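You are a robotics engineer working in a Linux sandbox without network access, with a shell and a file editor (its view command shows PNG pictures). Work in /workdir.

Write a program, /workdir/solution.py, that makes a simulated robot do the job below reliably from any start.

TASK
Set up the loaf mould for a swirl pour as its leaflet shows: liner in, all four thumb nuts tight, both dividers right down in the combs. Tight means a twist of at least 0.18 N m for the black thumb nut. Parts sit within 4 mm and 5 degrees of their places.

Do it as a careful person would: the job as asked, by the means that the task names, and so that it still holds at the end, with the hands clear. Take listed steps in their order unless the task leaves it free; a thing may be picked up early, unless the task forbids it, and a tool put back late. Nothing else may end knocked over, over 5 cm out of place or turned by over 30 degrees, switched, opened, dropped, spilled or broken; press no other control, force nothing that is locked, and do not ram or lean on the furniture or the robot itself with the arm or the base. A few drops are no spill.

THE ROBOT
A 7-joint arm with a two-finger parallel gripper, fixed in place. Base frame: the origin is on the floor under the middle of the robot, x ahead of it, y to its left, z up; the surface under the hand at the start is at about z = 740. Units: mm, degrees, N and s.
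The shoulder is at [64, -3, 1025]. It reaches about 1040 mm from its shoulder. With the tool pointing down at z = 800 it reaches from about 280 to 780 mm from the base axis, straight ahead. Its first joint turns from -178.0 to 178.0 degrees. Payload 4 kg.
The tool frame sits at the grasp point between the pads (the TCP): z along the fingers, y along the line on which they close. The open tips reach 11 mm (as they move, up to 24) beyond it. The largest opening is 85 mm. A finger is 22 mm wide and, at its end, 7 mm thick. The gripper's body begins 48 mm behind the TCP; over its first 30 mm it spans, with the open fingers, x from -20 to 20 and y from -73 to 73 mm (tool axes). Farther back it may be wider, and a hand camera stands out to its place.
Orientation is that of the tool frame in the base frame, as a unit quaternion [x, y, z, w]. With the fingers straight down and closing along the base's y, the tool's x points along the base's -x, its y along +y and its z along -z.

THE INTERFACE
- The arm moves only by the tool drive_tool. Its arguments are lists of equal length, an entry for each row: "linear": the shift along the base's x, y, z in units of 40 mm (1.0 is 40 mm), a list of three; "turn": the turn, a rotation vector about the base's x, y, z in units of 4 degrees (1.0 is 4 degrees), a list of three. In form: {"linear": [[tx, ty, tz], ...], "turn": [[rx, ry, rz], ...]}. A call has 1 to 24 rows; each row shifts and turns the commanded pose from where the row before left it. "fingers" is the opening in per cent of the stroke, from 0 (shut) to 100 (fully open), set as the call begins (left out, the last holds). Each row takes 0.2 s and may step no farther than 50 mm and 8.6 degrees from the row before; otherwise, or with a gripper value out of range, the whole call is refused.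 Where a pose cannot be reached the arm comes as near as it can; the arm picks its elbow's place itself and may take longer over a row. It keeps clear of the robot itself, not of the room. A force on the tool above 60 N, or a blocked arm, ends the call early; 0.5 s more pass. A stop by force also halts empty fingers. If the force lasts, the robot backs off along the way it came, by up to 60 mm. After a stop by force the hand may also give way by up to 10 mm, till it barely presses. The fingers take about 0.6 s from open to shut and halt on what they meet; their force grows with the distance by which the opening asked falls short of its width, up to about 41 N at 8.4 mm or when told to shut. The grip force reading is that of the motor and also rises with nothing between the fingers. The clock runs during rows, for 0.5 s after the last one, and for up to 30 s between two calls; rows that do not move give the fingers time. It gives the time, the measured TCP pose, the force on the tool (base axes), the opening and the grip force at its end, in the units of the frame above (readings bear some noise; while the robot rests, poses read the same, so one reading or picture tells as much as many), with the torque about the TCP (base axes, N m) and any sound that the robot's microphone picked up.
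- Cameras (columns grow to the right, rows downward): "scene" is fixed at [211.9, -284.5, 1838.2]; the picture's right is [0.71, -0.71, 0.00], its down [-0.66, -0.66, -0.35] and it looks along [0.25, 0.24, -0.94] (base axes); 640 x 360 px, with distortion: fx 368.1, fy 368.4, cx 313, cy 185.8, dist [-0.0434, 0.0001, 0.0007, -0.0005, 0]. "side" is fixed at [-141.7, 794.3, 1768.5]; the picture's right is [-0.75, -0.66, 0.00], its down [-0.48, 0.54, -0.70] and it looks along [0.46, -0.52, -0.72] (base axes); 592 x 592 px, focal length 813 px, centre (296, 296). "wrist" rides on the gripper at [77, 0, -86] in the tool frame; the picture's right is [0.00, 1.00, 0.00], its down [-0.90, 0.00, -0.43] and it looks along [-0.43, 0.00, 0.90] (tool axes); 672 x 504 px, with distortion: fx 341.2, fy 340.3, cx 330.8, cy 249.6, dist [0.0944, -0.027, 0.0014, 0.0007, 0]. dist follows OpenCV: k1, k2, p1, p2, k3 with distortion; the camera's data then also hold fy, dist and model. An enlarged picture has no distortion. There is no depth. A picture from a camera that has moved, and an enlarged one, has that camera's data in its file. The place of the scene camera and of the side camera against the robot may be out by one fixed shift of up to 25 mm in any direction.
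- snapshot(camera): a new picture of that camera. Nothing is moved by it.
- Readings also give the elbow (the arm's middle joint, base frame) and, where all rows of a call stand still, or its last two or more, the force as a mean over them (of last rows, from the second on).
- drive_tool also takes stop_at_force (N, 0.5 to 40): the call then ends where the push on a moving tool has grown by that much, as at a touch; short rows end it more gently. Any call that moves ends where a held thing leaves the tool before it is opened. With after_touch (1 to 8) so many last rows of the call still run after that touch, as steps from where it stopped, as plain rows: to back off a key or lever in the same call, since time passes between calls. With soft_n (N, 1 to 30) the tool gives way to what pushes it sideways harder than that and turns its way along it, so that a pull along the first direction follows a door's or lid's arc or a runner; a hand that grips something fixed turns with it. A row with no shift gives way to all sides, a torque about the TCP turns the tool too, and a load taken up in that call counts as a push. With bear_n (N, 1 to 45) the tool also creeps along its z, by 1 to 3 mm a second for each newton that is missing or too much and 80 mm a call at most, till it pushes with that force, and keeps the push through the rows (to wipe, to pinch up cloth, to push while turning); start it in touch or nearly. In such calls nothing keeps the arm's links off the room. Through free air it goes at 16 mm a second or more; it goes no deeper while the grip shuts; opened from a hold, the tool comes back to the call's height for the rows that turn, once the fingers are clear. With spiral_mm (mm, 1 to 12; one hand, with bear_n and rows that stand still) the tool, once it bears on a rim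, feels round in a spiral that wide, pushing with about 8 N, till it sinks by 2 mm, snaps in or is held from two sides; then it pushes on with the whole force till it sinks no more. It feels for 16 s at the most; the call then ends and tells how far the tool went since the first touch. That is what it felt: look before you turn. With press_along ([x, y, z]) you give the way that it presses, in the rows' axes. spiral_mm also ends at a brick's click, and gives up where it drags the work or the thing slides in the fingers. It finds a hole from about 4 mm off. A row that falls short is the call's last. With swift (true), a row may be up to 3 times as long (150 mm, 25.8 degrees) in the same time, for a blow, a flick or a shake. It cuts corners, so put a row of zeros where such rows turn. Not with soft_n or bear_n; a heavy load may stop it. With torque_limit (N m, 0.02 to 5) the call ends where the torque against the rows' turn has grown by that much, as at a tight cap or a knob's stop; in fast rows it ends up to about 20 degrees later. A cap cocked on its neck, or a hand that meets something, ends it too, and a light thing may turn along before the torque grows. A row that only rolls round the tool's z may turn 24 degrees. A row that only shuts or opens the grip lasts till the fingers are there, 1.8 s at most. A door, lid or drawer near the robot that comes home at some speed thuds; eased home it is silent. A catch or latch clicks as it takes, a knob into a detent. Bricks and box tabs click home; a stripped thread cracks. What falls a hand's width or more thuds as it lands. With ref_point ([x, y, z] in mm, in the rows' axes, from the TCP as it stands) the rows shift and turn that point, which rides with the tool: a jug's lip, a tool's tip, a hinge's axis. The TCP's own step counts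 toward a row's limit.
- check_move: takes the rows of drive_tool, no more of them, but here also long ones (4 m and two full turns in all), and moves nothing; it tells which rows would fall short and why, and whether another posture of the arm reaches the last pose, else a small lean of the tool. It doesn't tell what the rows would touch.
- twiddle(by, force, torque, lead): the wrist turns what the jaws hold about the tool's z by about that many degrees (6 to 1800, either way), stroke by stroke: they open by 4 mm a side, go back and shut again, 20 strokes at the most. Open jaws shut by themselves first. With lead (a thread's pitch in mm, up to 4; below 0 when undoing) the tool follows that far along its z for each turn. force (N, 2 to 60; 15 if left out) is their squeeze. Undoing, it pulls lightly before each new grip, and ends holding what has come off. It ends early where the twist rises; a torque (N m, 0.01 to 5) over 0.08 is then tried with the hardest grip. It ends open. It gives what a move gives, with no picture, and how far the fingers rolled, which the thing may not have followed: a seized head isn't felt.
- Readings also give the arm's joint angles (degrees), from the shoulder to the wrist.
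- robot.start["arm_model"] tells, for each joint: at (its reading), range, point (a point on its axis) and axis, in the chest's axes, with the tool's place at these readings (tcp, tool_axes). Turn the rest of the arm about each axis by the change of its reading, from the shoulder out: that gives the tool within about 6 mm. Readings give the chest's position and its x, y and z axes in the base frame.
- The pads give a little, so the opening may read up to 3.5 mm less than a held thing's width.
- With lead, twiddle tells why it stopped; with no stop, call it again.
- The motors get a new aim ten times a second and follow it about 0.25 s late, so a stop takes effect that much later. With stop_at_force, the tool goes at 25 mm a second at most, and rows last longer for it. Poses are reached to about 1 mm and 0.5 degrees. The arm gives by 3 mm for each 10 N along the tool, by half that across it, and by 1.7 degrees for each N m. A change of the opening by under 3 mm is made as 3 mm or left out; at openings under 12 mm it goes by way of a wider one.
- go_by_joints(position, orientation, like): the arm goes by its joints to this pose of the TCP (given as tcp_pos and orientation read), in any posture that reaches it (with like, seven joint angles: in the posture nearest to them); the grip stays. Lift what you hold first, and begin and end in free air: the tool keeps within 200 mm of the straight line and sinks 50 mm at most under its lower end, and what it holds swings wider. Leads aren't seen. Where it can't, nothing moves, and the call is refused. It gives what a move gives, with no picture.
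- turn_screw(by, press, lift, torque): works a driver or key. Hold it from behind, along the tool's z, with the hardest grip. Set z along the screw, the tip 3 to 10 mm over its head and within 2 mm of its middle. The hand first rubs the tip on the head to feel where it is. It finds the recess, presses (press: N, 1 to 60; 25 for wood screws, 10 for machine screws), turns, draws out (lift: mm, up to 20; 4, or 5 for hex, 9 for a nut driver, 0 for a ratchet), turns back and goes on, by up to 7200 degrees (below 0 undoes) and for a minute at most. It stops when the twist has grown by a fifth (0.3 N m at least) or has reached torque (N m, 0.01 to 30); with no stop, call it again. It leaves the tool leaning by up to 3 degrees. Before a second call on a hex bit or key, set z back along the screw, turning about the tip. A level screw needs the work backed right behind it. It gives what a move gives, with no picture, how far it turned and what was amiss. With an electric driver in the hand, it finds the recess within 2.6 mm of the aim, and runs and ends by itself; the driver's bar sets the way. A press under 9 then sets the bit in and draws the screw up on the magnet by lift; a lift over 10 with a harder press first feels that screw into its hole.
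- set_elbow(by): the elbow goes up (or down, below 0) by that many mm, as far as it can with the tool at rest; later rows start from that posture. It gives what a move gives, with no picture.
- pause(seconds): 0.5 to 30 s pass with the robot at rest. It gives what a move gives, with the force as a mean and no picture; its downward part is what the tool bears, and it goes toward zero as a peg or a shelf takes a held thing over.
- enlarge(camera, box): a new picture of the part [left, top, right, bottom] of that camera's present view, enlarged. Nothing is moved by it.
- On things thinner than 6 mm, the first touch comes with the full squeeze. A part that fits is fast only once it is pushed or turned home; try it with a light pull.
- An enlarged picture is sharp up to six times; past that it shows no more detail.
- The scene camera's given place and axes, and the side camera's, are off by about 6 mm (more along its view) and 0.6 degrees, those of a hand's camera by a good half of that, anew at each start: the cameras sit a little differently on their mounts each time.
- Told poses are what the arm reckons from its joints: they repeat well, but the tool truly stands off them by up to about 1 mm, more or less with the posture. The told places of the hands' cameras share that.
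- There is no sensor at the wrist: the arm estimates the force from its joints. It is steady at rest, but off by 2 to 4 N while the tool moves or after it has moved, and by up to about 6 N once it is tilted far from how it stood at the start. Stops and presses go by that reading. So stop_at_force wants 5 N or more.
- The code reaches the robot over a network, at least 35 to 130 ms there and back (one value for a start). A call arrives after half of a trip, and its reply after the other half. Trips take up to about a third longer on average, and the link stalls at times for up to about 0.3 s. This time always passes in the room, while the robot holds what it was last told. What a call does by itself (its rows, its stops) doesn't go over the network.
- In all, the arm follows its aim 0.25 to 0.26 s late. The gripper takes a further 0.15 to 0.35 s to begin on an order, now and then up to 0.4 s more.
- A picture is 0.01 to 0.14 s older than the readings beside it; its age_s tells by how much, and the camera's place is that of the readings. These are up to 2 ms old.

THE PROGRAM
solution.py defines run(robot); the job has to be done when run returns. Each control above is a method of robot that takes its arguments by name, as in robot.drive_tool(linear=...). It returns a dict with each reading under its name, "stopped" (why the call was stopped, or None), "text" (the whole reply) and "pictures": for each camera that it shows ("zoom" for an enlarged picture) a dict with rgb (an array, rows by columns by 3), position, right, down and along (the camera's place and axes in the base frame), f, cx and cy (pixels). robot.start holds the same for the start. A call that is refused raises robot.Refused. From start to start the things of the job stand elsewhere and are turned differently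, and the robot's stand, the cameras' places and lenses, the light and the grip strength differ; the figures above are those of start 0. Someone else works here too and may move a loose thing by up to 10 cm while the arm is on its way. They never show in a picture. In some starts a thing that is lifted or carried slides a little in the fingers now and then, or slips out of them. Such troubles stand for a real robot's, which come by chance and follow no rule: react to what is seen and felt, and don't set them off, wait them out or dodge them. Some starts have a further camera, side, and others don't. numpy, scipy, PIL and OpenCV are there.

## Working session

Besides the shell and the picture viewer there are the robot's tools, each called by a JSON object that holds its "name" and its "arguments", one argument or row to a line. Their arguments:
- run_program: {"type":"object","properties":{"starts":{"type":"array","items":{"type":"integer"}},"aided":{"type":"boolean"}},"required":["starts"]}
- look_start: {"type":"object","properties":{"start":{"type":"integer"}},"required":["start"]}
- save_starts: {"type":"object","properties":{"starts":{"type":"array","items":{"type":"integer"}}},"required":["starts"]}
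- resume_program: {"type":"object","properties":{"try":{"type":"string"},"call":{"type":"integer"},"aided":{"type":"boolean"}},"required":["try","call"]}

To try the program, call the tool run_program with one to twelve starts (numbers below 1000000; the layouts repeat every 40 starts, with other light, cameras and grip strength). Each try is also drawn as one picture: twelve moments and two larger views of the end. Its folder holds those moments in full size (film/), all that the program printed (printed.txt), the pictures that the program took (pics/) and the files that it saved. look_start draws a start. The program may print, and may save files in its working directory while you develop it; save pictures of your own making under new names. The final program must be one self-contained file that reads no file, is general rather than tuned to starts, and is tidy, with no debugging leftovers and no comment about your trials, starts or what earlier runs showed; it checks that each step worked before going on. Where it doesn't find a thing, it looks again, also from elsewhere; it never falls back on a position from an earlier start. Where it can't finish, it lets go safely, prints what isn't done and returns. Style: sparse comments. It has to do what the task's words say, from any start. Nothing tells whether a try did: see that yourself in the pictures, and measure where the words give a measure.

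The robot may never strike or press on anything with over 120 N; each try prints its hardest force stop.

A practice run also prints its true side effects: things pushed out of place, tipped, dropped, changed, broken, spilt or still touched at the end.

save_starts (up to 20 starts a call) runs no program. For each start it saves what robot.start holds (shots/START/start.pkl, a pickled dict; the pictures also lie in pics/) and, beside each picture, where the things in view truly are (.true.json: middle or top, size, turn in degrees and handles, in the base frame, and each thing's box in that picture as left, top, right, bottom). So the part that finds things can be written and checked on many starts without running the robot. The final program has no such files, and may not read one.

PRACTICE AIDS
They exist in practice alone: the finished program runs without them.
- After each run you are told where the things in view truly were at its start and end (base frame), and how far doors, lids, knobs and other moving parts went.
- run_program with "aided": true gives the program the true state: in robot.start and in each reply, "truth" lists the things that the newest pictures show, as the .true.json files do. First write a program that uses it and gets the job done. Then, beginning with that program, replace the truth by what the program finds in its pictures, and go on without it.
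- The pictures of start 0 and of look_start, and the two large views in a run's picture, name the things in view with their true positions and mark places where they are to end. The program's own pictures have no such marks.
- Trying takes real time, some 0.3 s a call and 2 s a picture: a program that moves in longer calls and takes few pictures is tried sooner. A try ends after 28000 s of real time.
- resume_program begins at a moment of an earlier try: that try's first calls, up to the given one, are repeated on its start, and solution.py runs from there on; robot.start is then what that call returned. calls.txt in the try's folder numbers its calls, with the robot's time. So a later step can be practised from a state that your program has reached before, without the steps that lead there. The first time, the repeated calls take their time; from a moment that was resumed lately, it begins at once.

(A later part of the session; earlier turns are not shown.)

```bash
cd /workdir && cat src/ee_rescue.py
```

```text
# ---------------------------------------------------------------- parts that have fallen or lie awkwardly

BACK = 60
PAD = np.array([(x, 0, -z) for x in range(-10, 11, 2) for z in range(1, 36, 2)])
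PINCHES = {LONG: [(box((-145, 145), (-6, 6), (-77, 0)), axis) for axis in (1, 2)],
           SHORT: [(SHORT.boxes[0], axis) for axis in range(3)],
           LINER: [(box((-113, 113), (s * 29.3, s * 38.5), (-14, 0)), 1) for s in (-1, 1)]
           + [(box((s * 113.3, s * 122.5), (-29, 29), (-14, 0)), 0) for s in (-1, 1)]
           + [(box((-116.5, 116.5), (-32.5, 32.5), (-73, -3)), 1)]
           + [(box((s * 105, s * 120), (-32.5, 32.5), (-73, 0)), 2) for s in (-1, 1)],
           COMB: [(box((-26, 26), (-40, 11), (-8, 0)), axis) for axis in (1, 2)] + [(COMB.boxes[0], 2)]
           + [(box((s * 26, s * 72), (-11, 11), (-14, 0)), 1) for s in (-1, 1)],
           DIVIDER: [(DIVIDER.boxes[0], 1)]}
# The turns in which a part stays put on the table, each with a cost for the risk that it topples.
RESTS = {LONG: [(SAME, 2), (rx(90), 0), (rx(-90), 0), (ry(90), 8), (ry(-90), 8), (ry(180), 2)],
         SHORT: [(SAME, 1), (rx(90), 0), (rx(-90), 0), (ry(90), 1), (ry(-90), 1), (ry(180), 1)],
         LINER: [(SAME, 0), (rx(85.1), 0), (rx(-85.1), 0), (ry(85.1), 3), (ry(-85.1), 3)],
         COMB: [(SAME, 0), (rx(-90), 1), (ry(90), 6), (ry(-90), 6), (ry(180), 0)],
         DIVIDER: []}


def swept_hand(width):
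    """The hand open on its way in, and all but shut on this width."""
    coming = np.concatenate([hand_boxes(opening_for(width)), CAMERA_AND_WRIST])
    coming[:, 0, 2] -= BACK
    return np.concatenate([coming, hand_boxes(width + 3)[2:]])


def any_grasps(shape):
    """(grasp, width, cost) for the ways to pinch the part; small pads far from its middle cost most."""
    for (lo, hi), axis in PINCHES[shape]:
        y, width = np.eye(3)[axis], (hi - lo)[axis]
        hand = swept_hand(width)
        for z in [s * e for e in np.delete(np.eye(3), axis, 0) for s in (-1, 1)]:
            face = frame((lo + hi + z * (hi - lo)) / 2)
            face[:3, :3] = np.c_[np.cross(y, z), y, z]
            length, _, deep = abs((hi - lo) @ face[:3, :3])
            places = np.linspace(-1, 1, 2 * int(np.sqrt(length) / 2.5) + 1) * max(length / 2 - 10, 0) * (length > 25)
            for x, depth, pitch, flip in itertools.product(set(places), {min(d, deep - 1.5) for d in (8, 12, 22)},
                                                           range(-60, 61, 15), (0, 180)):
                grasp = face @ grasp_at(x, 0, width, depth, pitch, flip)
                pad = apply(grasp, PAD + (0, 0, tip_reach(width)))
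                pad = pad[((pad > lo) & (pad < hi)).all(1)]
                if len(pad) > 12 and clearance((grasp, hand), (SAME, shape.boxes)) > 1:
                    yield grasp, width, (norm(pad.mean(0) - shape.middle[:3, 3]) + 40) / np.sqrt(4 * len(pad))


class Rescue:
    """Gets a part into its usual grasp from wherever it lies, if need be by setting it down better in between."""

    def __init__(self, job, shape, place):
        self.job, self.arm, self.shape, self.place = job, job.arm, shape, place
        self.spots, self.failed = [], []
        self.sides = shape.flips[:2 if shape in (LONG, SHORT, DIVIDER) else 1]
        self.usual = [(side, *option) for side in self.sides for option in job.usual_grasps(shape, place)]
        options = [(side @ grasp, WAYS[shape].width, cost / 300) for side, cost, _, grasp in self.usual]
        self.grasps, self.widths, self.costs = (np.array(column) for column in zip(*options, *any_grasps(shape)))

    def solids(self):
        return self.job.solids() + [(T, shape.boxes, 0) for shape, T in self.job.loose]

    def things(self):
        return self.job.furniture() + self.solids() + [(frame(p), ANY_NUT) for p in self.spots]

    def floor(self, *poses):
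        parts = self.job.loose + [(self.shape, T) for T in poses]
        return max([CLEAR_Z] + [apply(T, corners(shape.boxes))[:, 2].max() + 25 for shape, T in parts])

    def possible(self, shape, poses):
        """Which poses leave the part in front of the leaflets and out of the table, the mould and its like."""
        job = self.job
        (table, leaflets, _, *boards), plate = job.furniture(), (job.base, BASE.boxes[:-len(RODS)])
        ok = (inv(leaflets[0]) @ poses @ shape.middle)[:, 2, 3] > 0
        for thing in [table, *boards, plate, *job.solids()[1:], *[(T, s.boxes) for s, T in job.loose if s is shape]]:
            ok[ok] = clearance((poses[ok], shape.boxes), thing) > -5
        return ok

    def missing(self, shape):
        return WAYS[shape].count - sum(s is shape for s, _ in self.job.placed + self.job.loose)

    def admit(self, shape, guesses, views):
        """Enters the parts that show at any of these poses in the stock."""
        solids = self.solids() + self.job.furniture()[3:]
        for fit in sorted((fit_any_way(shape, T, views, solids) for T in guesses), key=lambda fit: -fit.worth):
            hue = hue_share(shape, fit.T, views, solids)
            ok = (self.missing(shape) and fit.share > 0.58 and fit.worth > 45 and self.possible(shape, fit.T[None])[0]
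                  and hue_share(shape, fit.T, views, solids) > 0.6)
            if fit.share > .6: log('  stock' if ok else '     no', shape.name, f'{fit.worth:.0f} {fit.share:.2f}/{fit.seen} hue {hue:.2f}', p6(fit.T @ shape.middle), held_truth(self.job, fit.T, shape) if ok else '')
            if ok:
                self.job.loose.append((shape, fit.T))

    def take_stock(self, y):
        """Finds the mould and the loose parts in this stretch of the table, any way up."""
        job, arm, views = self.job, self.arm, []
        stands = [(x, aside, pitch) for (x, pitch), order in (((-110, 22), 1), ((40, 10), -1)) for aside in (-130, 0, 130)[::order]]
        arm.open_to(85)
        for x, aside, pitch in stands:
            job.carry(arm.drawn_in(pointing_down((job.base[0, 3] + x, y + aside, 1060), 0, pitch)), self.floor())
            views.append(arm.look())
        if not job.check_mould(views):
            job.find_mould()
        pickle.dump(dict(shape=self.shape.name, c=np.array([job.base[0, 3], y]), views=[v.n for v in views], truth=arm.robot.truth, base=job.base, boards={s.name: T for s, T in job.boards.items()}, place=self.place, placed=[(s.name, T) for s, T in job.placed]), open(f'drop{_N[0]:04d}.pkl', 'wb'))
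        self.sort_out(views, np.array([job.base[0, 3], y]))

    def sort_out(self, views, centre):
        job = self.job
        job.loose = []
        homes = {LEFT: job.boards[RACK][1, 3], RIGHT: job.boards[BOARD][1, 3]}
        kinds = [shape for shape, way in WAYS.items() if shape is self.shape or abs(homes[way.side] - centre[1]) < 330]
        for shape in filter(self.missing, kinds):
            found = search(shape, views, job.top - 20 + BOARD.size[2] + shape.size[2], centre, 330,
                           np.arange(0, 360 / len(WAYS[shape].turns), 1.5), 3)
            self.admit(shape, [T for score, T in found if score > 0.3], views)
        region = shift(*centre, job.top - 20), np.array([box((-260, 260), (-330, 330), (-4, 300))])
        for shape in kinds:
            before = np.inf
            while 0 < self.missing(shape) < before:
                before = self.missing(shape)
                self.admit(shape, search_any_way(shape, views, region, self.solids() + job.furniture()[3:],
                                                 lambda poses: self.possible(shape, poses)), views)
        self.spots = [p for p in dark_spots(views, centre, 330) if not within(p, self.solids(), 12)]
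        log('  spots', *self.spots)

    def room(self, hands, widths):
        """How far the hand keeps off everything in each of these poses, and on its way there; negative out of reach."""
        arm, (table, *others) = self.arm, self.things()
        hovers, room = hands @ shift(0, 0, -BACK), np.full(len(hands), -9.0)
        ok = slant(hands) < 95
        for poses in (hands, hovers, shift(0, 0, 60) @ hands, arm.drawn_in(shift(0, 0, 220) @ hands)):
            ok[ok] = arm.reaches(poses[ok]) if ok.any() else []
        room[ok] = 6
        for width in set(widths):
            for thing in [table] + others:
                for poses, boxes in ((hands, swept_hand(width)), (shift(0, 0, 45) @ hovers, swept_hand(85))):
                    some = (room > 0) & (widths == width)
                    room[some] = np.minimum(room[some], clearance((poses[some], boxes), thing))
        return room

    def cost_at(self, T):
        """What the lack of room costs for each grasp on the part at T."""
        room = self.room(T @ self.grasps, self.widths)
        return np.where(room > 0.3, 4 / np.maximum(room, 0.3), np.inf)

    def rests(self):
        """(pose, risk) for each way that the part can be set down: before the mould, behind it and on the board."""
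        job, shape, things = self.job, self.shape, self.things()[1:]
        if shape is DIVIDER:
            for y, lean, flip in itertools.product((47.5, 97.5), (-1, 1), shape.flips):
                T = job.boards[RACK] @ shift(0, y + 2.9 * lean, 0.5) @ rx(20 * lean) @ shift(0, 0, shape.size[2]) @ flip
                if min(clearance((T, shape.boxes), thing) for thing in self.solids()) > 10:
                    yield T, 0
        front = min(apply(T, corners(board.boxes))[:, 0].min() for board, T in job.boards.items())
        things.append((shift(front - 10, 0, 0) @ ry(90), SLAB))
        table = at(job.base, (*job.base[:2, 3], job.top - 20))[:3, 3]
        areas = [[table + (s * x, y, 0) for x in range(100, 170, 10) for y in range(-90, 91, 30)] for s in (-1, 1)]
        areas.append([job.boards[BOARD][:3, 3] + (x, y, 0) for x in range(-90, 91, 30) for y in range(-30, 61, 30)])
        for (turn, risk), yaw, area in itertools.product(RESTS[shape], range(0, 360, 30), areas):
            T = rz(yaw_of(job.base) + yaw) @ turn @ inv(shape.middle)
            poses = np.array([frame(p - (0, 0, apply(T, corners(shape.boxes))[:, 2].min())) @ T for p in area])
            room = np.min([clearance((shift(0, 0, 9 * (area is areas[2])) @ poses, shape.boxes), thing)
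                           for thing in things if area is not areas[2] or thing[0] is not job.boards[BOARD]], 0)
            extent = abs(apply(inv(job.boards[BOARD]) @ poses[room.argmax()], corners(shape.boxes))[:, :2]).max(0)
            if room.max() > 10 and (area is not areas[2] or (extent < (155, 120)).all()):
                yield poses[room.argmax()], risk + 40 / room.max() + 2 * (area is areas[2])

    def plan(self, T):
        """The best grasp (its number) at T, and the rests with what is still to do from each; None if there is none."""
        here, usual = self.costs + self.cost_at(T), len(self.usual)
        for hand in self.failed:
            here[norm((T @ self.grasps - hand)[:, :3, 3]) < 25] += 20
        onward, rests = np.where(np.arange(len(here)) < usual, 0, np.inf), []
        if here[:usual].min() > 12 and here[usual:].min(initial=np.inf) < np.inf:
            rests = list(self.rests())
            costs = np.array([self.cost_at(pose) for pose, _ in rests]).reshape(len(rests), len(here))
            for _ in range(4):
                to_go = [risk for _, risk in rests] + (self.costs + costs + onward).min(1)
                onward[usual:] = (costs + to_go[:, None] + 6).min(0, initial=np.inf)[usual:]
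            rests = [(cost, pose) for cost, (pose, _) in zip(to_go, rests) if cost < np.inf]
        best = (here + onward).argmin()
        log('  plan', (here < np.inf).sum(), 'of', len(here), 'rests', len(rests), 'best', best, f'usual {best < usual} {here[best]:.1f}+{onward[best]:.1f} w{self.widths[best]} slant {slant(T @ self.grasps[best]):.0f}', p6(inv(self.shape.middle) @ self.grasps[best]))
        return (best, rests) if (here + onward)[best] < np.inf else None

    def look_closer(self, T, hand):
        """The part's pose as seen on the way in to this pose of the hand; None if it is not there."""
        job, arm, hover = self.job, self.arm, hand @ shift(0, 0, -BACK)
        job.carry(hover, self.floor(T))
        arm.open_to(85)
        stands, views = np.array([hover @ shift(0, side, -15) for side in (-35, 35)]), []
        for stand in [*stands[self.room(stands, np.full(2, 85)) > 3], hover]:
            arm.go(stand)
            views.append(arm.look())
        fit = fit_any_way(self.shape, T, views, self.solids() + job.furniture()[3:], (2, 2, 2, 1, 1, 1))
        log('closer', len(views), p6(inv(T @ self.shape.middle) @ fit.T @ self.shape.middle), [round(f.worth) for f in DBG], f'{fit.share:.2f}/{fit.seen}', held_truth(job, fit.T, self.shape))
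        draw(fit, f'c{_N[0]}', 1)
        return fit.T if fit.share > 0.5 else None

    def in_hand(self, views):
        """Measures how the part sits in the fingers."""
        job = self.job
        fits = [Fit([(self.shape.wire, job.grip)], shift(x, 0, z) @ ry(pitch), [view.from_hand() for view in views],
                    (2, .3, 2, .5, 3, .5))
                for x, z in [(0, 0)] + ring(6, 4) for pitch in (0, -3, 3, -7, 7, -12, 12, -18, 18, -26, 26)]
        fit = max(fits, key=lambda fit: fit.worth - 0.3 * (norm(fit.T[:3, 3]) + tilt_of(fit.T)))
        log('in hand', p6(fit.T), f'{fit.share:.2f}/{fit.seen}', held_truth(job, self.arm.pose @ fit.T @ job.grip))
        draw(fit, f'i{_N[0]}', 1)
        if fit.share > 0.5:
            job.grip = fit.T @ job.grip

    def set_down(self, rests, width):
        """Sets the held part down on the best of the rests that the hand can get to; gives its pose, or None."""
        job, arm = self.job, self.arm
        poses = np.array([pose for _, pose in rests])
        for _ in range(3):
            room = self.room(poses @ inv(job.grip), np.full(len(poses), width))
            costs = np.where(room > 0, [cost for cost, _ in rests] + 4 / np.maximum(room, 0.3), np.inf)
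            if costs.min() == np.inf:
                break
            T, views = poses[costs.argmin()], []
            log('rest', p6(T @ self.shape.middle), f'{costs.min():.1f} room {room[costs.argmin()]:.1f} slant {slant(T @ inv(job.grip)):.0f}')
            job.carry(shift(0, 0, 60) @ T @ inv(job.grip), self.floor())
            for height in (60, 25):
                arm.go(shift(0, 0, height) @ T @ inv(job.grip), stop_at_force=10)
                views.append(arm.look())
            self.in_hand(views)
            hand = T @ inv(job.grip)
            if self.room(hand[None], np.array([width]))[0] > -2:
                arm.go(shift(0, 0, 8) @ hand, stop_at_force=10)
                arm.go(shift(0, 0, -8) @ hand, stop_at_force=6, step=2)
                log('down', p6(inv(T) @ arm.pose @ job.grip))
                job.let_go(opening_for(width))
                arm.go(hand @ shift(0, 0, -BACK))
                return T
        job.put_back()
        return None

    def choose(self, y):
        """Takes stock till a part of the kind can be taken or is in place, strays first; gives its pose and plan."""
        job, shape, seen = self.job, self.shape, False
        for y in (y, WAYS[shape].side, job.base[1, 3], LEFT + RIGHT - WAYS[shape].side):
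            self.take_stock(y)
            stock, parts = job.loose, [T for s, T in job.loose if s is shape]
            if any(job.accept(shape, T @ side, self.place) for T in parts for side in self.sides):
                return None, None
            for T in sorted(parts, key=lambda T: (abs(T[2, 2]) > 0.995 and not job.in_mould(T[:3, 3]), -(T @ shape.middle)[2, 3])):
                job.loose = [part for part in stock if part[1] is not T]
                seen, plan = True, self.plan(T)
                if plan:
                    return T, plan
            job.loose = stock
        raise Trouble(f'the {shape.name} lies where the hand cannot take it' if seen else f'no {shape.name} in sight')

    def fetch(self, y):
        """Gives the part's place as it is held, or None if it has fallen right into that place."""
        job, arm, shape, T = self.job, self.arm, self.shape, None
        for _ in range(12):
            plan = T is not None and self.plan(T)
            if not plan:
                T, plan = self.choose(y)
                if T is None:
                    return None
            (best, rests), y = plan, T[1, 3]
            grasp, width = self.grasps[best], self.widths[best]
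            seen = self.look_closer(T, T @ grasp)
            if seen is not None and (norm(((seen - T) @ grasp)[:3, 3]) > 8 or norm(turn_of(seen @ inv(T))) > 8):
                T = seen
            elif seen is None or not job.close_on(shape, seen, grasp, width):
                self.failed.append(T @ grasp)
                job.loose, T = job.loose + [(shape, T)], None
            elif best < len(self.usual):
                _, _, turn, grasp = self.usual[best]
                job.grip, goal = inv(grasp), self.place @ rz(turn)
                job.carry(job.over(goal), self.floor())
                return goal
            else:
                T = self.set_down(rests, width)
                y = arm.pose[1, 3]
        raise Trouble(f'could not take the {shape.name}')
```

```bash
cd /workdir && cat src/f_nuts.py src/g_run.py
```

```text
# ---------------------------------------------------------------- the thumb nuts

KNOB = (0, 0, -5)
NUT_WIDTH, NUT_OPENING = 27.5, 37
NUT_SEAT = WALL_TOP + COMB.size[2] + NUT.size[2]
NUT_TRAVEL = ROD_TOP + NUT.size[2] - NUT_SEAT
THREAD = 6.0
SNUG, TIGHT = 0.1, 0.32


def nut_grasp(spin=15, lean=0, depth=5, aside=0):
    """The hand on two flats of the knob, leaning about the line between them."""
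    return frame(KNOB) @ pointing_down((0, 0, 0), spin, lean) @ shift(aside, 0, depth - tip_reach(NUT_WIDTH))


class Nuts:
    def __init__(self, job):
        self.job, self.arm = job, job.arm
        self.spots = []

    def seat(self, rod):
        return shift(*rod, NUT_SEAT)

    def scout(self, y):
        job = self.job
        views = job.overlook(y, 4)
        self.spots = [p for p in dark_spots(views, (520, y), 340) if not job.in_mould(p)]
        log('spots', *self.spots, DBG[1][:7])

    def inspect(self, point):
        """The pose of the nut at about this point, from two sides; None if there is none."""
        arm, views = self.arm, []
        outward = rz(np.degrees(np.arctan2(*(point - arm.shoulder)[1::-1])))
        stands = []
        for side in (-100, 100):
            poses = [frame(point) @ outward @ pointing_down((x, side, 155), 0, 25.5) for x in range(-32, -200, -25)]
            stands.append(next((T for T in poses if arm.reaches(T) and self.room(T) > 10), arm.drawn_in(poses[-1])))
        for T in sorted(stands, key=lambda T: norm((T - arm.pose)[:3, 3])):
            self.job.travel(T)
            views.append(arm.look(point))
        for middle in [point] + dark_spots(views, point[:2], 70)[:1]:
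            fit = search_nut(views, middle, (11, 11, 11))
            log('nut', middle, pf(fit))
            draw(fit, f'n{_N[0]}', 1)
            if fit.share > 0.7 and fit.seen > 40:
                return fit.T
        return None

    def find(self):
        for y in (None, RIGHT, MIDDLE, LEFT, RIGHT):
            if y is not None:
                self.scout(y)
            while self.spots:
                T = self.inspect(self.spots.pop(0))
                if T is not None:
                    return T
                if y is None:
                    break
        raise Trouble('no thumb nut in sight')

    def room(self, hand):
        """How far the hand keeps off everything known, with its jaws open or on a nut."""
        job = self.job
        things = job.solids() + job.furniture() + [(frame(p), ANY_NUT) for p in self.spots]
        ours = hand, np.concatenate([hand_boxes(NUT_OPENING), hand_boxes(NUT_WIDTH), CAMERA_AND_WRIST])
        return min(clearance(ours, thing) for thing in things)

    def workable(self, hand):
        return all(self.arm.reaches(P) for P in (hand, hand @ shift(0, 0, -30), shift(0, 0, 40) @ hand))

    def on_rod(self, grip, rod):
        """The best place on the rod for a nut so held, or None."""
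        places = [self.seat(rod) @ rz(yaw) for yaw in range(0, 360, 30)]
        hands = [(self.job.base @ place @ inv(grip), place) for place in places]
        good = [(abs(self.arm.posture(hand)[4]) + abs(self.arm.posture(hand)[6]), place) for hand, place in hands
                if slant(hand) < 34 and self.workable(hand) and self.room(hand) > 0]
        return min(good, key=lambda g: g[0])[1] if good else None

    def pitches(self, grip):
        """(cost, pitch) of the hand that lay a nut so held down upright, on its side or, failing that, on its top."""
        options = []
        for pitch in np.arange(-35, 66, 2.5):
            tilt = tilt_of(pointing_down((0, 0, 0), 0, pitch) @ grip)
            if tilt < 18:
                options.append((100 + 1.5 * tilt + abs(pitch), pitch))
            elif abs(tilt - 90) < 3 or tilt > 177:
                options.append((3 * tilt + abs(pitch), pitch))
        return sorted(options)

    def on_board(self, grip):
        """The hand's pose that lays a nut so held down better on the board, or None."""
        arm = self.arm
        spots = [self.job.boards[BOARD][:3, 3] + (x, y, 0) for x in (-100, -40, 20) for y in (20, -30)]
        spots = [p for p in spots if all(norm((p - other)[:2]) > 60 for other in self.spots)]
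        spots.sort(key=lambda p: abs(norm((p - arm.shoulder)[:2]) - 500))
        for _, pitch in self.pitches(grip)[:3]:
            for spot in spots:
                hands = []
                for yaw in range(-180, 180, 20):
                    hand = pointing_down(spot, yaw, pitch)
                    low = apply(hand @ grip, NUT.points)[:, 2].min()
                    hand = shift(*(spot - apply(hand @ grip, KNOB))[:2], spot[2] - low + 0.3) @ hand
                    if self.workable(hand):
                        hands.append((abs(arm.posture(hand)[6]), hand))
                for _, hand in sorted(hands, key=lambda h: h[0]):
                    hand = shift(0, 0, np.clip(0.5 - self.room(hand), 0, 2.5)) @ hand
                    if self.room(hand) > 0.4:
                        return hand
        return None

    def plan(self, T, rod):
        """The grasp that brings the nut onto the rod, or else closest to upright."""
        options = []
        for lean in np.arange(-180, 180, 7.5):
            laid = self.pitches(inv(nut_grasp(lean=lean)))
            if not laid:
                continue
            onward = 2 * abs(lean) if abs(lean) <= 30 else laid[0][0]
            for spin in range(15, 360, 30):
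                hand = T @ nut_grasp(spin, lean)
                if slant(hand) < 56 and self.workable(hand):
                    cost = onward + slant(hand) + 0.15 * abs(self.arm.posture(hand)[6])
                    options += [(cost + 8 * (5 - depth) + 3 * abs(aside), (spin, lean, depth, aside))
                                for depth in (5, 3, 1) for aside in (0, -4, 4, -7, 7)]
        for margin in (1.5, 0.3, -1):
            for _, how in sorted(options):
                grasp = nut_grasp(*how)
                if all(self.room(T @ grasp @ shift(0, 0, back)) > margin for back in (0, -15)):
                    if self.on_rod(inv(grasp), rod) is not None or self.on_board(inv(grasp)) is not None:
                        log('plan', np.array(how), margin, f'slant {slant(T @ grasp):.0f}', self.arm.posture(T @ grasp).round())
                        return grasp
        raise Trouble('a thumb nut is out of reach')

    def sight(self, T, sigma, solids=()):
        """The fit of a nut that is expected at T, in a close picture."""
        view = self.arm.look(apply(T, KNOB))
        fits = [Fit([(NUT, SAME)], T @ shift(0, 0, z) @ rz(spin), [view], sigma, solids, (8, 4, 2, 2))
                for spin in (0, -10, 10) for z in (0, -2, 2)]
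        fit = max(fits, key=lambda f: round(f.share, 1))
        draw(fit, f's{_N[0]}', 1)
        return fit

    def take(self, T, grasp):
        job, arm = self.job, self.arm
        job.travel(T @ grasp @ shift(0, 0, -30))
        arm.open_to(NUT_OPENING + 12)
        fit = self.sight(T, (2, 2, 1, 1, 1, 5))
        log('hover', p6(inv(T) @ fit.T), pf(fit))
        if fit.share < 0.6:
            return False
        T = frame((fit.T - T)[:3, 3] * (1, 1, 0)) @ T
        arm.go(T @ grasp @ shift(0, 0, -15), fingers=NUT_OPENING / 0.85)
        arm.go(T @ grasp, stop_at_force=10)
        if not arm.shut_on(NUT_WIDTH - 0.5):
            job.let_go(NUT_OPENING)
            return False
        job.held, job.grip, job.source = NUT, inv(arm.pose) @ T, T
        arm.rise(30)
        self.in_hand()
        return True

    def in_hand(self):
        """Measures how the nut sits in the fingers."""
        job, arm = self.job, self.arm
        fit = self.sight(arm.pose @ job.grip, (2, 2, 2, 3, 3, 8))
        log('held', p6(inv(arm.pose @ job.grip) @ fit.T), pf(fit), held_truth(job, fit.T))
        if fit.share > 0.6:
            job.grip = inv(arm.pose) @ fit.T

    def turn_over(self):
        job = self.job
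        hand = self.on_board(job.grip)
        if hand is None:
            raise Trouble('no room to turn a thumb nut over')
        log('lay', f'slant {slant(hand):.0f} tilt {tilt_of(hand @ job.grip):.0f}', self.arm.posture(hand))
        job.travel(shift(0, 0, 25) @ hand)
        self.arm.go(hand, stop_at_force=10, step=4)
        job.let_go(NUT_OPENING)
        self.spots.insert(0, np.r_[apply(hand @ job.grip, KNOB)[:2], TABLE_Z + 19])

    def slip_on(self, place):
        """Slips the held nut over its rod, down to where the thread begins."""
        job, arm = self.job, self.arm
        for _ in range(5):
            job.travel(job.above(place, NUT_TRAVEL + 15))
            self.in_hand()
            if not job.check_mould([arm.look()]):
                job.find_mould()
                continue
            arm.go(job.above(place, NUT_TRAVEL + 5), stop_at_force=10)
            self.in_hand()
            job.check_mould([arm.look()])
            log('REL', p6(inv(job.base @ place) @ arm.pose @ job.grip))
            arm.go(job.above(place, NUT_TRAVEL + 3))
            arm.go(job.above(place, 3), stop_at_force=6, step=2)
            log('height', job.height(place))
            if job.height(place) > NUT_TRAVEL - 5:
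                arm.bear(8, 3, spiral_mm=3)
                log('height spiral', job.height(place))
            self.in_hand()
            if job.height(place) < NUT_TRAVEL - 5:
                return job.let_go(NUT_OPENING)
        raise Trouble('a thumb nut does not go over its rod')

    def put_on(self, rod):
        for _ in range(9):
            try:
                T = self.find()
                if self.take(T, self.plan(T, rod)):
                    place = self.on_rod(self.job.grip, rod)
                    if place is not None:
                        return self.slip_on(place)
                    self.turn_over()
            except Slipped:
                log('SLIPPED nut')
                self.job.held, self.spots = None, []
                self.arm.pause(2)
        raise Trouble('could not put a thumb nut on')

    def measure(self, rod, height):
        """The pose in the mould of the nut on this rod, expected at this height over its seat; None if it is not there."""
        job, arm = self.job, self.arm
        for _ in range(2):
            seat = job.base @ self.seat(rod)
            outward = np.degrees(np.arctan2(*(seat[:3, 3] - arm.shoulder)[1::-1]))
            T = shift(*seat[:2, 3], seat[2, 3] + height) @ rz(outward + 30)
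            job.travel(T @ nut_grasp() @ shift(0, 0, -30))
            if job.check_mould([arm.look()]):
                break
            job.find_mould()
        seat = job.base @ self.seat(rod)
        fit = self.sight(at(T, seat[:3, 3] + (0, 0, height)), (.3, .3, 2, 1, 1, 8))
        log('on rod', rod, (fit.T - seat)[:3, 3], pf(fit), held_truth(job, fit.T, NUT))
        return level(inv(job.base) @ fit.T, NUT_SEAT + (fit.T - seat)[2, 3]) if fit.share > 0.6 else None

    def turn(self, nut, degrees, torque):
        """Turns the nut down; gives how far the fingers rolled and whether the torque was reached."""
        arm, rolled, reached = self.arm, 0, False
        if not 0 < arm.gap - NUT_OPENING + 2 < 8:
            arm.open_to(NUT_OPENING)
        arm.go(self.job.base @ nut @ nut_grasp(depth=6.5), stop_at_force=12)
        for _ in range(6):
            reply = arm.robot.twiddle(by=float(np.clip(degrees - rolled, 6, 1800)), force=15, torque=torque, lead=1.0)
            arm.take(reply)
            rolled, reached = rolled + reply['fingers rolled'], 'torque' in (reply['stopped'] or '')
            log('turned', f'{degrees:.0f}', torque, reply['fingers rolled'], reply['strokes'], reply['stopped'])
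            if reached or rolled > degrees - 30:
                break
        arm.rise(30)
        return rolled, reached

    def run_down(self, rod):
        for _ in range(3):
            self.put_on(rod)
            nut = self.measure(rod, THREAD + 0.5)
            if nut is not None:
                return self.turn(nut, 360 * (THREAD - 0.5), SNUG)
        raise Trouble('a thumb nut does not stay on its rod')

    def tighten(self, rod, torque):
        """Turns the nut until it resists with this torque; gives how far it turned."""
        nut = self.measure(rod, 0.5)
        if nut is None:
            raise Trouble('a thumb nut is not down on its comb')
        rolled, reached = self.turn(nut, 1800, torque)
        if not reached:
            raise Trouble('a thumb nut does not get tight')
        return rolled

    def clamp(self, end):
        """Runs both nuts of a comb down before tightening either, since one alone would tip the comb."""
        job = self.job
        rods = [rod for rod in RODS if rod[0] * end > 0]
        for rod in rods:
            self.run_down(rod)
        save(job, f'down{end}')
        self.tighten(rods[1], SNUG)
        for k in range(6):
            if self.tighten(rods[k % 2], TIGHT) < 40 and k > 1:
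                break
        for rod in rods:
            nut = self.measure(rod, 0)
            if nut is None or nut[2, 3] > NUT_SEAT + 2:
                raise Trouble('a thumb nut is not down on its comb')
            job.placed.append((NUT, nut))
        index = next(k for k, (shape, rel) in enumerate(job.placed) if shape is COMB and rel[0, 3] * end > 0)
        _, place = job.placed.pop(index)
        job.travel(self.arm.drawn_in(at(self.arm.pose, apply(job.base @ place, (0, -15, 100)))))
        T = job.examine(COMB, place)
        job.placed.insert(index, (COMB, place if T is None else level(inv(job.base) @ T, place[2, 3])))
        save(job, f'done{len(job.placed)}')


# ---------------------------------------------------------------- the leaflet's steps

def run(robot):
    robot = Spy(robot)
    job = Job(robot)
    nuts = Nuts(job)
    steps = [('finding the base', job.survey),
             ('first long wall', lambda: job.long_wall(-1)), ('second long wall', lambda: job.long_wall(1)),
             ('first short wall', lambda: job.short_wall(-1)), ('second short wall', lambda: job.short_wall(1)),
             ('liner', job.liner),
             ('first comb', lambda: job.comb(-1)), ('second comb', lambda: job.comb(1)),
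             ('first two thumb nuts', lambda: nuts.clamp(-1)), ('last two thumb nuts', lambda: nuts.clamp(1)),
             ('first divider', lambda: job.divider(-1)), ('second divider', lambda: job.divider(1))]
    resume(job, steps)
    try:
        while steps:
            steps[0][1]()
            steps.pop(0)
        print('The mould is set up.')
    except (Trouble, robot.Refused) as trouble:
        log('TROUBLE', trouble)
        print(f'Stopped: {trouble}. Not done: {", ".join(name for name, _ in steps)}.')
    try:
        if job.held:
            job.put_back()
    except Slipped:
        print('The part in the hand slipped out.')
    job.arm.rise(max(1000 - job.arm.pose[2, 3], 0))
```

```bash
cd /workdir && cat src/a_geom.py src/b_shapes.py src/d_arm.py
```

```text
import copy
import itertools

import cv2
import numpy as np
from numpy.lib.stride_tricks import sliding_window_view
from scipy.ndimage import gaussian_filter1d
from scipy.spatial.transform import Rotation


# ---------------------------------------------------------------- frames (mm, degrees)

SAME = np.eye(4)


def frame(p=(0, 0, 0), turn=(0, 0, 0)):
    T = np.eye(4)
    T[:3, :3] = cv2.Rodrigues(np.radians(np.asarray(turn, float)))[0]
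    T[:3, 3] = p
    return T


def shift(x, y, z):
    return frame((x, y, z))


def rx(a):
    return frame(turn=(a, 0, 0))


def ry(a):
    return frame(turn=(0, a, 0))


def rz(a):
    return frame(turn=(0, 0, a))


def inv(T):
    out = np.eye(4)
    out[:3, :3] = T[:3, :3].T
    out[:3, 3] = -T[:3, :3].T @ T[:3, 3]
    return out


def apply(T, points):
    return np.asarray(points, float) @ T[:3, :3].T + T[:3, 3]


def turn_of(T):
    return np.degrees(Rotation.from_matrix(T[:3, :3]).as_rotvec())


def yaw_of(T):
    return np.degrees(np.arctan2(T[1, 0] - T[0, 1], T[0, 0] + T[1, 1]))


def tilt_of(T):
    return np.degrees(np.arccos(np.clip(T[..., 2, 2], -1, 1)))


def wrap(a):
    return (a + 180) % 360 - 180


def norm(v):
    return np.linalg.norm(v, axis=-1)


def unit(v):
    return v / np.maximum(norm(v), 1e-9)[..., None]


def at(T, p):
    out = T.copy()
    out[:3, 3] = p
    return out


def level(T, z):
    return shift(*T[:2, 3], z) @ rz(yaw_of(T))


def box(x, y, z):
    return np.sort(np.array([x, y, z], float), axis=1).T


def corners(boxes):
    return np.array([p for solid in boxes for p in itertools.product(*solid.T)])


def clearance(ours, theirs):
    """At least how far two solids (pose, boxes) are apart; ours may have a stack of poses."""
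    T, a, b = inv(theirs[0]) @ ours[0], ours[1], theirs[1]
    own, other = np.broadcast_arrays(np.swapaxes(T[..., :3, :3], -1, -2), np.eye(3))
    across = [unit(np.cross(own, np.roll(other, k, -2)) + 1e-7) for k in range(3)]
    axes = np.swapaxes(np.concatenate([own, other, *across], -2), -1, -2)
    middle, half = (a.mean(1) @ own + T[..., None, :3, 3]) @ axes, (a[:, 1] - a[:, 0]) / 2 @ abs(own @ axes)
    gaps = [(abs(middle - (lo + hi)[None] / 2 @ axes) - half - (hi - lo)[None] / 2 @ abs(axes)).max(-1) for lo, hi in b]
    return np.min(gaps, (0, -1))

# ---------------------------------------------------------------- the parts
# A part's frame lies in the middle of its top face, x along its length, z up.

def rectangle(x0, x1, y0, y1):
    return [(x0, y0), (x1, y0), (x1, y1), (x0, y1)]


def ring(radius, count=12, x=0.0):
    angles = np.arange(count) * 2 * np.pi / count
    return [(x + radius * np.cos(a), radius * np.sin(a)) for a in angles]


def marks_along(a, b):
    count = max(1, int(1.8 * np.sqrt(norm(b - a))))
    return [a + (b - a) * (k + 1) / (count + 1) for k in range(count)]


def sides(outline, z):
    corners = np.c_[np.array(outline, float), np.full(len(outline), z)]
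    return [(a, b, np.cross(unit(b - a), (0, 0, 1))) for a, b in zip(corners, np.roll(corners, -1, 0))]


class Shape:
    """Its top outlines run with the part on their left; it outshines its surroundings in one of its colour mixes."""

    def __init__(self, name, mixes, outlines, boxes, size, bevel=0.0, prisms=None):
        self.name, self.mixes, self.size = name, np.float32(mixes), size
        self.boxes, self.bevel = np.array(boxes), bevel
        edges = [side for outline in outlines for side in sides(outline, 0)]
        marks = [(k, p - bevel * (out + (0, 0, 1)), unit(b - a), out)
                 for k, (a, b, out) in enumerate(edges) for p in marks_along(a, b)]
        self.edge, self.points, self.along, self.out = (np.array(m) for m in zip(*marks))
        self.wire = Wire(self, prisms or [(outlines[0], 0, -size[2])])
        self.middle = frame((self.boxes.min((0, 1)) + self.boxes.max((0, 1))) / 2)
        self.flips = [self.middle @ turn @ inv(self.middle) for turn in (SAME, ry(180), rx(180), rz(180))]

    def facing(self, eye):
        return True


class Wire:
    """All edges of a shape's prisms (outline, top, bottom), for a part in any pose and against any background."""

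    def __init__(self, shape, prisms):
        self.mixes, self.boxes, self.bevel = np.float32(ANY), shape.boxes, shape.bevel
        self.lines, up = [], np.array([0, 0, 1])
        for outline, top, bottom in prisms:
            rim, down = sides(outline, top), up * (bottom - top)
            for (a, b, out), (_, _, onward) in zip(rim, rim[1:] + rim[:1]):
                lines = [(a, b, out, up), (a + down, b + down, out, -up), (b, b + down, out, onward)]
                self.lines += lines if bottom < top else lines[:1]
        marks = [(k, p - self.bevel * (m + n), unit(b - a), unit(m + n), (m, n))
                 for k, (a, b, m, n) in enumerate(self.lines) for p in marks_along(a, b)]
        self.edge, self.points, self.along, self.out, self.faces = (np.array(m) for m in zip(*marks))
        self.spacing = (np.array([norm(b - a) for a, b, _, _ in self.lines]) / np.bincount(self.edge))[self.edge]

    def facing(self, eye):
        return (self.faces * unit(eye - self.points)[:, None]).sum(2).max(1) > 0.03


class Nut:
    """A twelve-sided knob on a round boss: its rims, and the lines down its flanks that make the silhouette."""

    name, size, bevel = 'thumb nut', (28, 28, 15), 0.0

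    def __init__(self):
        self.mixes = np.float32(ANY)
        self.boxes = np.array([box((-x, x), (-y, y), z) for radius, z in ((13.6, (0, -10)), (7, (-10, -15)))
                               for x, y in ring(radius, 32)[1:8]])
        marks = []
        for edge, (radius, count, z, face) in enumerate(((14, 12, 0, 1), (14, 12, -10, -1), (7, 16, -15, -1),
                                                         (3.4, 12, 0, 1), (3.4, 12, -15, -1))):
            for a, b, out in sides(ring(radius, count), z):
                faces = (out if radius > 5 else (0, 0, face), (0, 0, face))
                marks += [(edge, a + (b - a) * u, unit(b - a), out, faces) for u in ((.25, .75) if radius > 10 else (.5,))]
        for edge, radius, count, levels in ((5, 14, 12, (-1.5, -5, -8.5)), (6, 7, 16, (-11.5, -13.5))):
            for out in np.c_[ring(1, count), np.zeros(count)]:
                faces = [apply(rz(s * 180 / count), out) for s in (-1, 1)]
                marks += [(edge, radius * out + (0, 0, z), (0, 0, 1), out, faces) for z in levels]
        self.edge, self.points, self.along, self.out, self.faces = (np.array(m) for m in zip(*marks))

    def facing(self, eye):
        sight = unit(eye - self.points)
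        lit = (self.faces * sight[:, None]).sum(2)
        return np.where(self.edge < 5, lit.max(1) > 0.08, (lit.prod(1) < 0) & (abs(sight[:, 2]) < 0.9))


ANY = [(0.7, 0.7, 0.7), (-0.7, -0.7, -0.7), (1.5, 0, -1.5), (-1.5, 0, 1.5)]
PINE = [(2, 0, -1), (0, 0.8, 0.8)]
TABLE_Z = 740.0
WALL_Y, DADO_X, WALL_TOP = 39.5, 123.65, 69.0
ROD_X, ROD_Y, ROD_TOP = 135.0, 58.0, 97.0
RODS = [(sx * ROD_X, sy * ROD_Y) for sx in (-1, 1) for sy in (-1, 1)]

BASE = Shape('base', [(2, 0, -1)],
             [rectangle(-165, 165, -75, 75), rectangle(-145.8, 145.8, 33, 46)[::-1],
              rectangle(-145.8, 145.8, -46, -33)[::-1]],
             [box((-165, 165), (-75, 75), (-20, -8)), box((-165, 165), (-33, 33), (-20, 0))]
             + [box((s * x, s * 165), (s * y, s * 75), (-20, 0)) for s in (-1, 1) for x, y in ((-165, 46), (145.8, -75))]
             + [box((x - 4, x + 4), (y - 4, y + 4), (0, ROD_TOP)) for x, y in RODS],
             (330, 150, 20))
LONG = Shape('long wall', PINE,
             [[(-145, -6), (145, -6), (145, 6), (130.3, 6), (130.3, 2), (117, 2), (117, 6),
               (-117, 6), (-117, 2), (-130.3, 2), (-130.3, 6), (-145, 6)]],
             [box((-145, 145), (-6, 2), (-77, 0)), box((-117, 117), (2, 6), (-77, 0)),
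              box((130.3, 145), (2, 6), (-77, 0)), box((-145, -130.3), (2, 6), (-77, 0))],
             (290, 12, 77), 0.2)
SHORT = Shape('short wall', PINE, [rectangle(-37, 37, -6, 6)],
              [box((-37, 37), (-6, 6), (-69, 0))], (74, 12, 69), 0.3)
RIM, MOUTH = rectangle(-122.5, 122.5, -38.5, 38.5), rectangle(-113.3, 113.3, -29.3, 29.3)[::-1]
LINER = Shape('liner', [(0.5, -0.5, 1.3), (0.8, -1.6, 0.8), (0, 2, 0)], [RIM, MOUTH],
              [box((-116.5, 116.5), (-32.5, 32.5), (-73, -70))]
              + [part for s in (-1, 1) for wide, z in ((0, -73), (6, -3)) for part in (
                  box((-116.5 - wide, 116.5 + wide), (s * 29.3, s * (32.5 + wide)), (z, 0)),
                  box((s * 113.3, s * (116.5 + wide)), (-32.5 - wide, 32.5 + wide), (z, 0)))],
              (245, 77, 73), prisms=[(RIM, 0, -3), (MOUTH, 0, 0), (rectangle(-116.5, 116.5, -32.5, 32.5), -3, -73)])
COMB = Shape('comb', [(2, -1, -1)],
             [[(72, 11), (-72, 11), (-72, -11), (-26, -11), (-26, -40), (-11.9, -40), (-11.9, -22.5),
               (-8.1, -22.5), (-8.1, -40), (8.1, -40), (8.1, -22.5), (11.9, -22.5), (11.9, -40),
               (26, -40), (26, -11), (72, -11)], ring(4, x=-ROD_Y)[::-1], ring(4, x=ROD_Y)[::-1]],
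             [box((-72, 72), (-11, 11), (-14, 0)), box((-26, 26), (-40, -11), (-8, 0))],
             (144, 51, 14), prisms=[(rectangle(-72, 72, -11, 11), 0, -14), (rectangle(-26, 26, -40, -11), 0, -8)])
DIVIDER = Shape('divider', [(0.3, 0.5, 0.7)], [rectangle(-111.5, 111.5, -1.5, 1.5)],
                [box((-111.5, 111.5), (-1.5, 1.5), (-100, 0))], (223, 3, 100))
NUT = Nut()
BOARD = Shape('fittings board', [(2, 0, -2)], [rectangle(-160, 160, -125, 125)],
              [box((-160, 160), (-125, 125), (-11, 0))], (320, 250, 11), 0.5)
RACK = Shape('parts board', BOARD.mixes, [rectangle(-160, 160, -125, 125)],
             [*BOARD.boxes] + [box((-x, x), (y + s * slot, y + s * (slot + 6)), (0, 16)) for s in (-1, 1) for x, y, slot in
                               ((110, -95, 6.7), (80, -45, 2.2), (80, 0, 2.2), (100, 47.5, 6.7), (100, 97.5, 6.7))],
             BOARD.size, 0.5)
SLAB = np.array([box((-2000, 2000), (-2000, 2000), (-1000, 0))])
ANY_NUT = np.array([box((-14, 14), (-14, 14), (-20, 10))])
CAMERA_AND_WRIST = np.array([box((35, 105), (-45, 45), (-125, -72)), box((-55, 55), (-55, 55), (-360, -150))])


def tip_reach(gap):
    return 24.2 - 0.94 * (57.15 - np.sqrt(57.15 ** 2 - (gap / 2 - 5) ** 2))


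def hand_boxes(gap):
    h, tip = gap / 2, tip_reach(gap)
    boxes = [box((-20, 20), (-45, 45), (-80, -48)), box((-38, 38), (-45, 45), (-150, -72))]
    for s in (-1, 1):
        boxes += [box((-11, 11), (s * h, s * (h + 7.5)), (tip - 40, tip)),
                  box((-11, 11), (s * h, s * (h + 14)), (tip - 45, tip - 18)),
                  box((-14, 14), (s * h, s * (h + 30)), (tip - 65, tip - 38)),
                  box((-20, 20), (s * (h + 4), s * (h + 22)), (-52, tip - 46)),
                  box((-20, 20), (s * min(h + 4, 14), s * (h + 22)), (-75, -52))]
    return np.array(boxes)


# ---------------------------------------------------------------- moving

class Trouble(Exception):
    """A step cannot be done."""


class Slipped(Exception):
    """The held part has left the fingers."""


class Askew(Exception):
    """The held part sits so badly in the fingers that it has to be taken afresh."""


def pointing_down(p, yaw, pitch=0.0):
    return frame(p) @ rz(yaw) @ rx(180) @ ry(pitch)


def slant(hand):
    return 180 - tilt_of(hand)


class Arm:
    def __init__(self, robot):
        self.robot = robot
        model = robot.start['arm_model']
        joints = np.array(model['point'])
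        self.shoulder = np.array(robot.start['chest position']) + (*joints[0, :2], joints[1, 2])
        self.upper, self.fore = norm(joints[3] - joints[1]), norm(joints[5] - joints[3])
        self.wrist = norm(model['tcp'] - joints[5])
        self.mend, self.bias, self.least_gap = np.eye(4), np.zeros(3), 0
        self.take(robot.start)
        self.lens = View(robot.snapshot(camera='wrist')['pictures']['wrist'], self.gap, self.mend)

    def take(self, reply):
        self.reply, self.stopped, self.resting = reply, reply['stopped'], False
        self.pose = frame(reply['tcp_pos'] + self.bias)
        self.pose[:3, :3] = Rotation.from_quat(reply['orientation']).as_matrix()
        self.gap = reply['finger_gap']
        if self.least_gap and (self.gap < self.least_gap or 'left the tool' in (self.stopped or '')):
            self.least_gap = 0
            raise Slipped

    def pause(self, seconds=0.5):
        self.take(self.robot.pause(seconds=seconds))
        self.resting = True

    def look(self, point=None):
        """A picture from the hand; with a point, enlarged to about 4 px a millimetre there."""
        if not self.resting:
            self.pause()
        if point is None:
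            picture = self.robot.snapshot(camera='wrist')['pictures']['wrist']
        else:
            camera, full = self.pose @ MOUNT @ self.mend, np.array(self.lens.rgb.shape[1::-1])
            half = full / 2 * min(self.lens.f[0] / 4 / apply(inv(camera), point)[2], 0.9)
            middle = np.clip(self.lens.project(point, camera), half, full - half)
            part = np.r_[middle - half, middle + half].astype(int).tolist()
            picture = self.robot.enlarge(camera='wrist', box=part)['pictures']['zoom']
        view = View(picture, self.gap, self.mend)
        self.pose, self.bias = view.hand, view.hand[:3, 3] - self.reply['tcp_pos']
        return view

    def to_wrist(self, T):
        return T[..., :3, 3] - self.wrist * T[..., :3, 2] - self.shoulder

    def posture(self, T):
        """Joint angles with the elbow on top, for one pose or a stack of them."""
        d, a, b = self.to_wrist(T), self.upper, self.fore
        j1 = np.arctan2(d[..., 1], d[..., 0])
        j4 = np.arccos(np.clip((norm(d) ** 2 - a * a - b * b) / (2 * a * b), -1, 1))
        j2 = np.arccos(unit(d)[..., 2]) - np.arctan2(b * np.sin(j4), a + b * np.cos(j4))
        R = Rotation.from_euler('ZY', np.stack([j1, j2 + j4], -1)).inv().as_matrix() @ T[..., :3, :3]
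        j5, j7 = -np.arctan2(R[..., 1, 2], R[..., 0, 2]), np.arctan2(R[..., 2, 1], R[..., 2, 0])
        return np.degrees([j1, j2, 0 * j1, j4, j5, np.radians(tilt_of(R)), j7])

    def pose_at(self, j):
        forearm = frame(self.shoulder) @ rz(j[0]) @ ry(j[1]) @ shift(0, 0, self.upper) @ ry(j[3]) @ shift(0, 0, self.fore)
        return forearm @ rz(-j[4]) @ ry(j[5]) @ rz(180 - j[6]) @ shift(0, 0, self.wrist)

    def reaches(self, T):
        j = self.posture(T)
        return (23.5 < j[3]) & (j[3] < 138) & (abs(j[4]) < 100) & (14 < j[5]) & (j[5] < 112) & (abs(j[6]) < 168)

    def drawn_in(self, T):
        """T, or the nearest pose toward the shoulder that the stretched arm still reaches."""
        d, T = self.to_wrist(T), T.copy()
        room = np.sqrt(np.maximum((self.upper + self.fore - 18) ** 2 - d[..., 2] ** 2, 0))
        T[..., :2, 3] -= unit(d[..., :2]) * np.maximum(norm(d[..., :2]) - room, 0)[..., None]
        return T

    def heading(self, T):
        j = self.posture(self.drawn_in(T))
        return j[0] + j[4] * np.cos(np.radians(j[5])) + j[6]

    def rows(self, poses, **options):
        for first in range(0, len(poses), 24):
            steps = list(zip([self.pose] + poses[first:first + 23], poses[first:first + 24]))
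            self.take(self.robot.drive_tool(linear=[((b - a)[:3, 3] / 40).tolist() for a, b in steps],
                                            turn=[(turn_of(b @ inv(a)) / 4).tolist() for a, b in steps], **options))
            if self.stopped:
                return

    def line(self, a, b, step):
        spin = self.heading(b) - self.heading(a)
        rest = turn_of(rz(-spin) @ b @ inv(a))
        count = int(max(norm((b - a)[:3, 3]) / step, (abs(spin) + norm(rest)) / 8)) + 1
        return [at(rz(spin * u) @ frame(turn=rest * u) @ a, (a + (b - a) * u)[:3, 3])
                for u in np.arange(1, count + 1) / count]

    def go(self, *waypoints, step=40.0, **options):
        poses = [self.pose]
        for T in waypoints:
            poses += self.line(poses[-1], T, step)
        self.rows(poses[1:], **options)

    def swing(self, T):
        """A free move by the joints, which also brings the elbow back on top."""
        for P in (T, self.drawn_in(shift(0, 0, 80) @ T)):
            try:
                return self.take(self.robot.go_by_joints(
                    position=P[:3, 3].tolist(), orientation=Rotation.from_matrix(P[:3, :3]).as_quat().tolist(),
                    like=self.posture(P).tolist()))
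            except self.robot.Refused as e:
                log('REFUSED', e)
                continue
        self.go(T)

    def rise(self, by):
        self.go(self.drawn_in(shift(0, 0, by) @ self.pose), step=15)

    def bear(self, force, rows, **options):
        self.rows([self.pose] * rows, bear_n=force, press_along=[0, 0, -1], **options)

    def open_to(self, gap):
        self.least_gap = 0
        self.rows([self.pose], fingers=float(np.clip(gap / 0.85, 0, 100)))

    def shut_on(self, width):
        """Shuts the fingers; True if a thing of this width is between them."""
        self.open_to(0)
        if abs(self.gap - width) < min(2.5, 0.6 * width):
            self.least_gap = max(width - 5, 0.35 * width)
        return self.least_gap > 0
```

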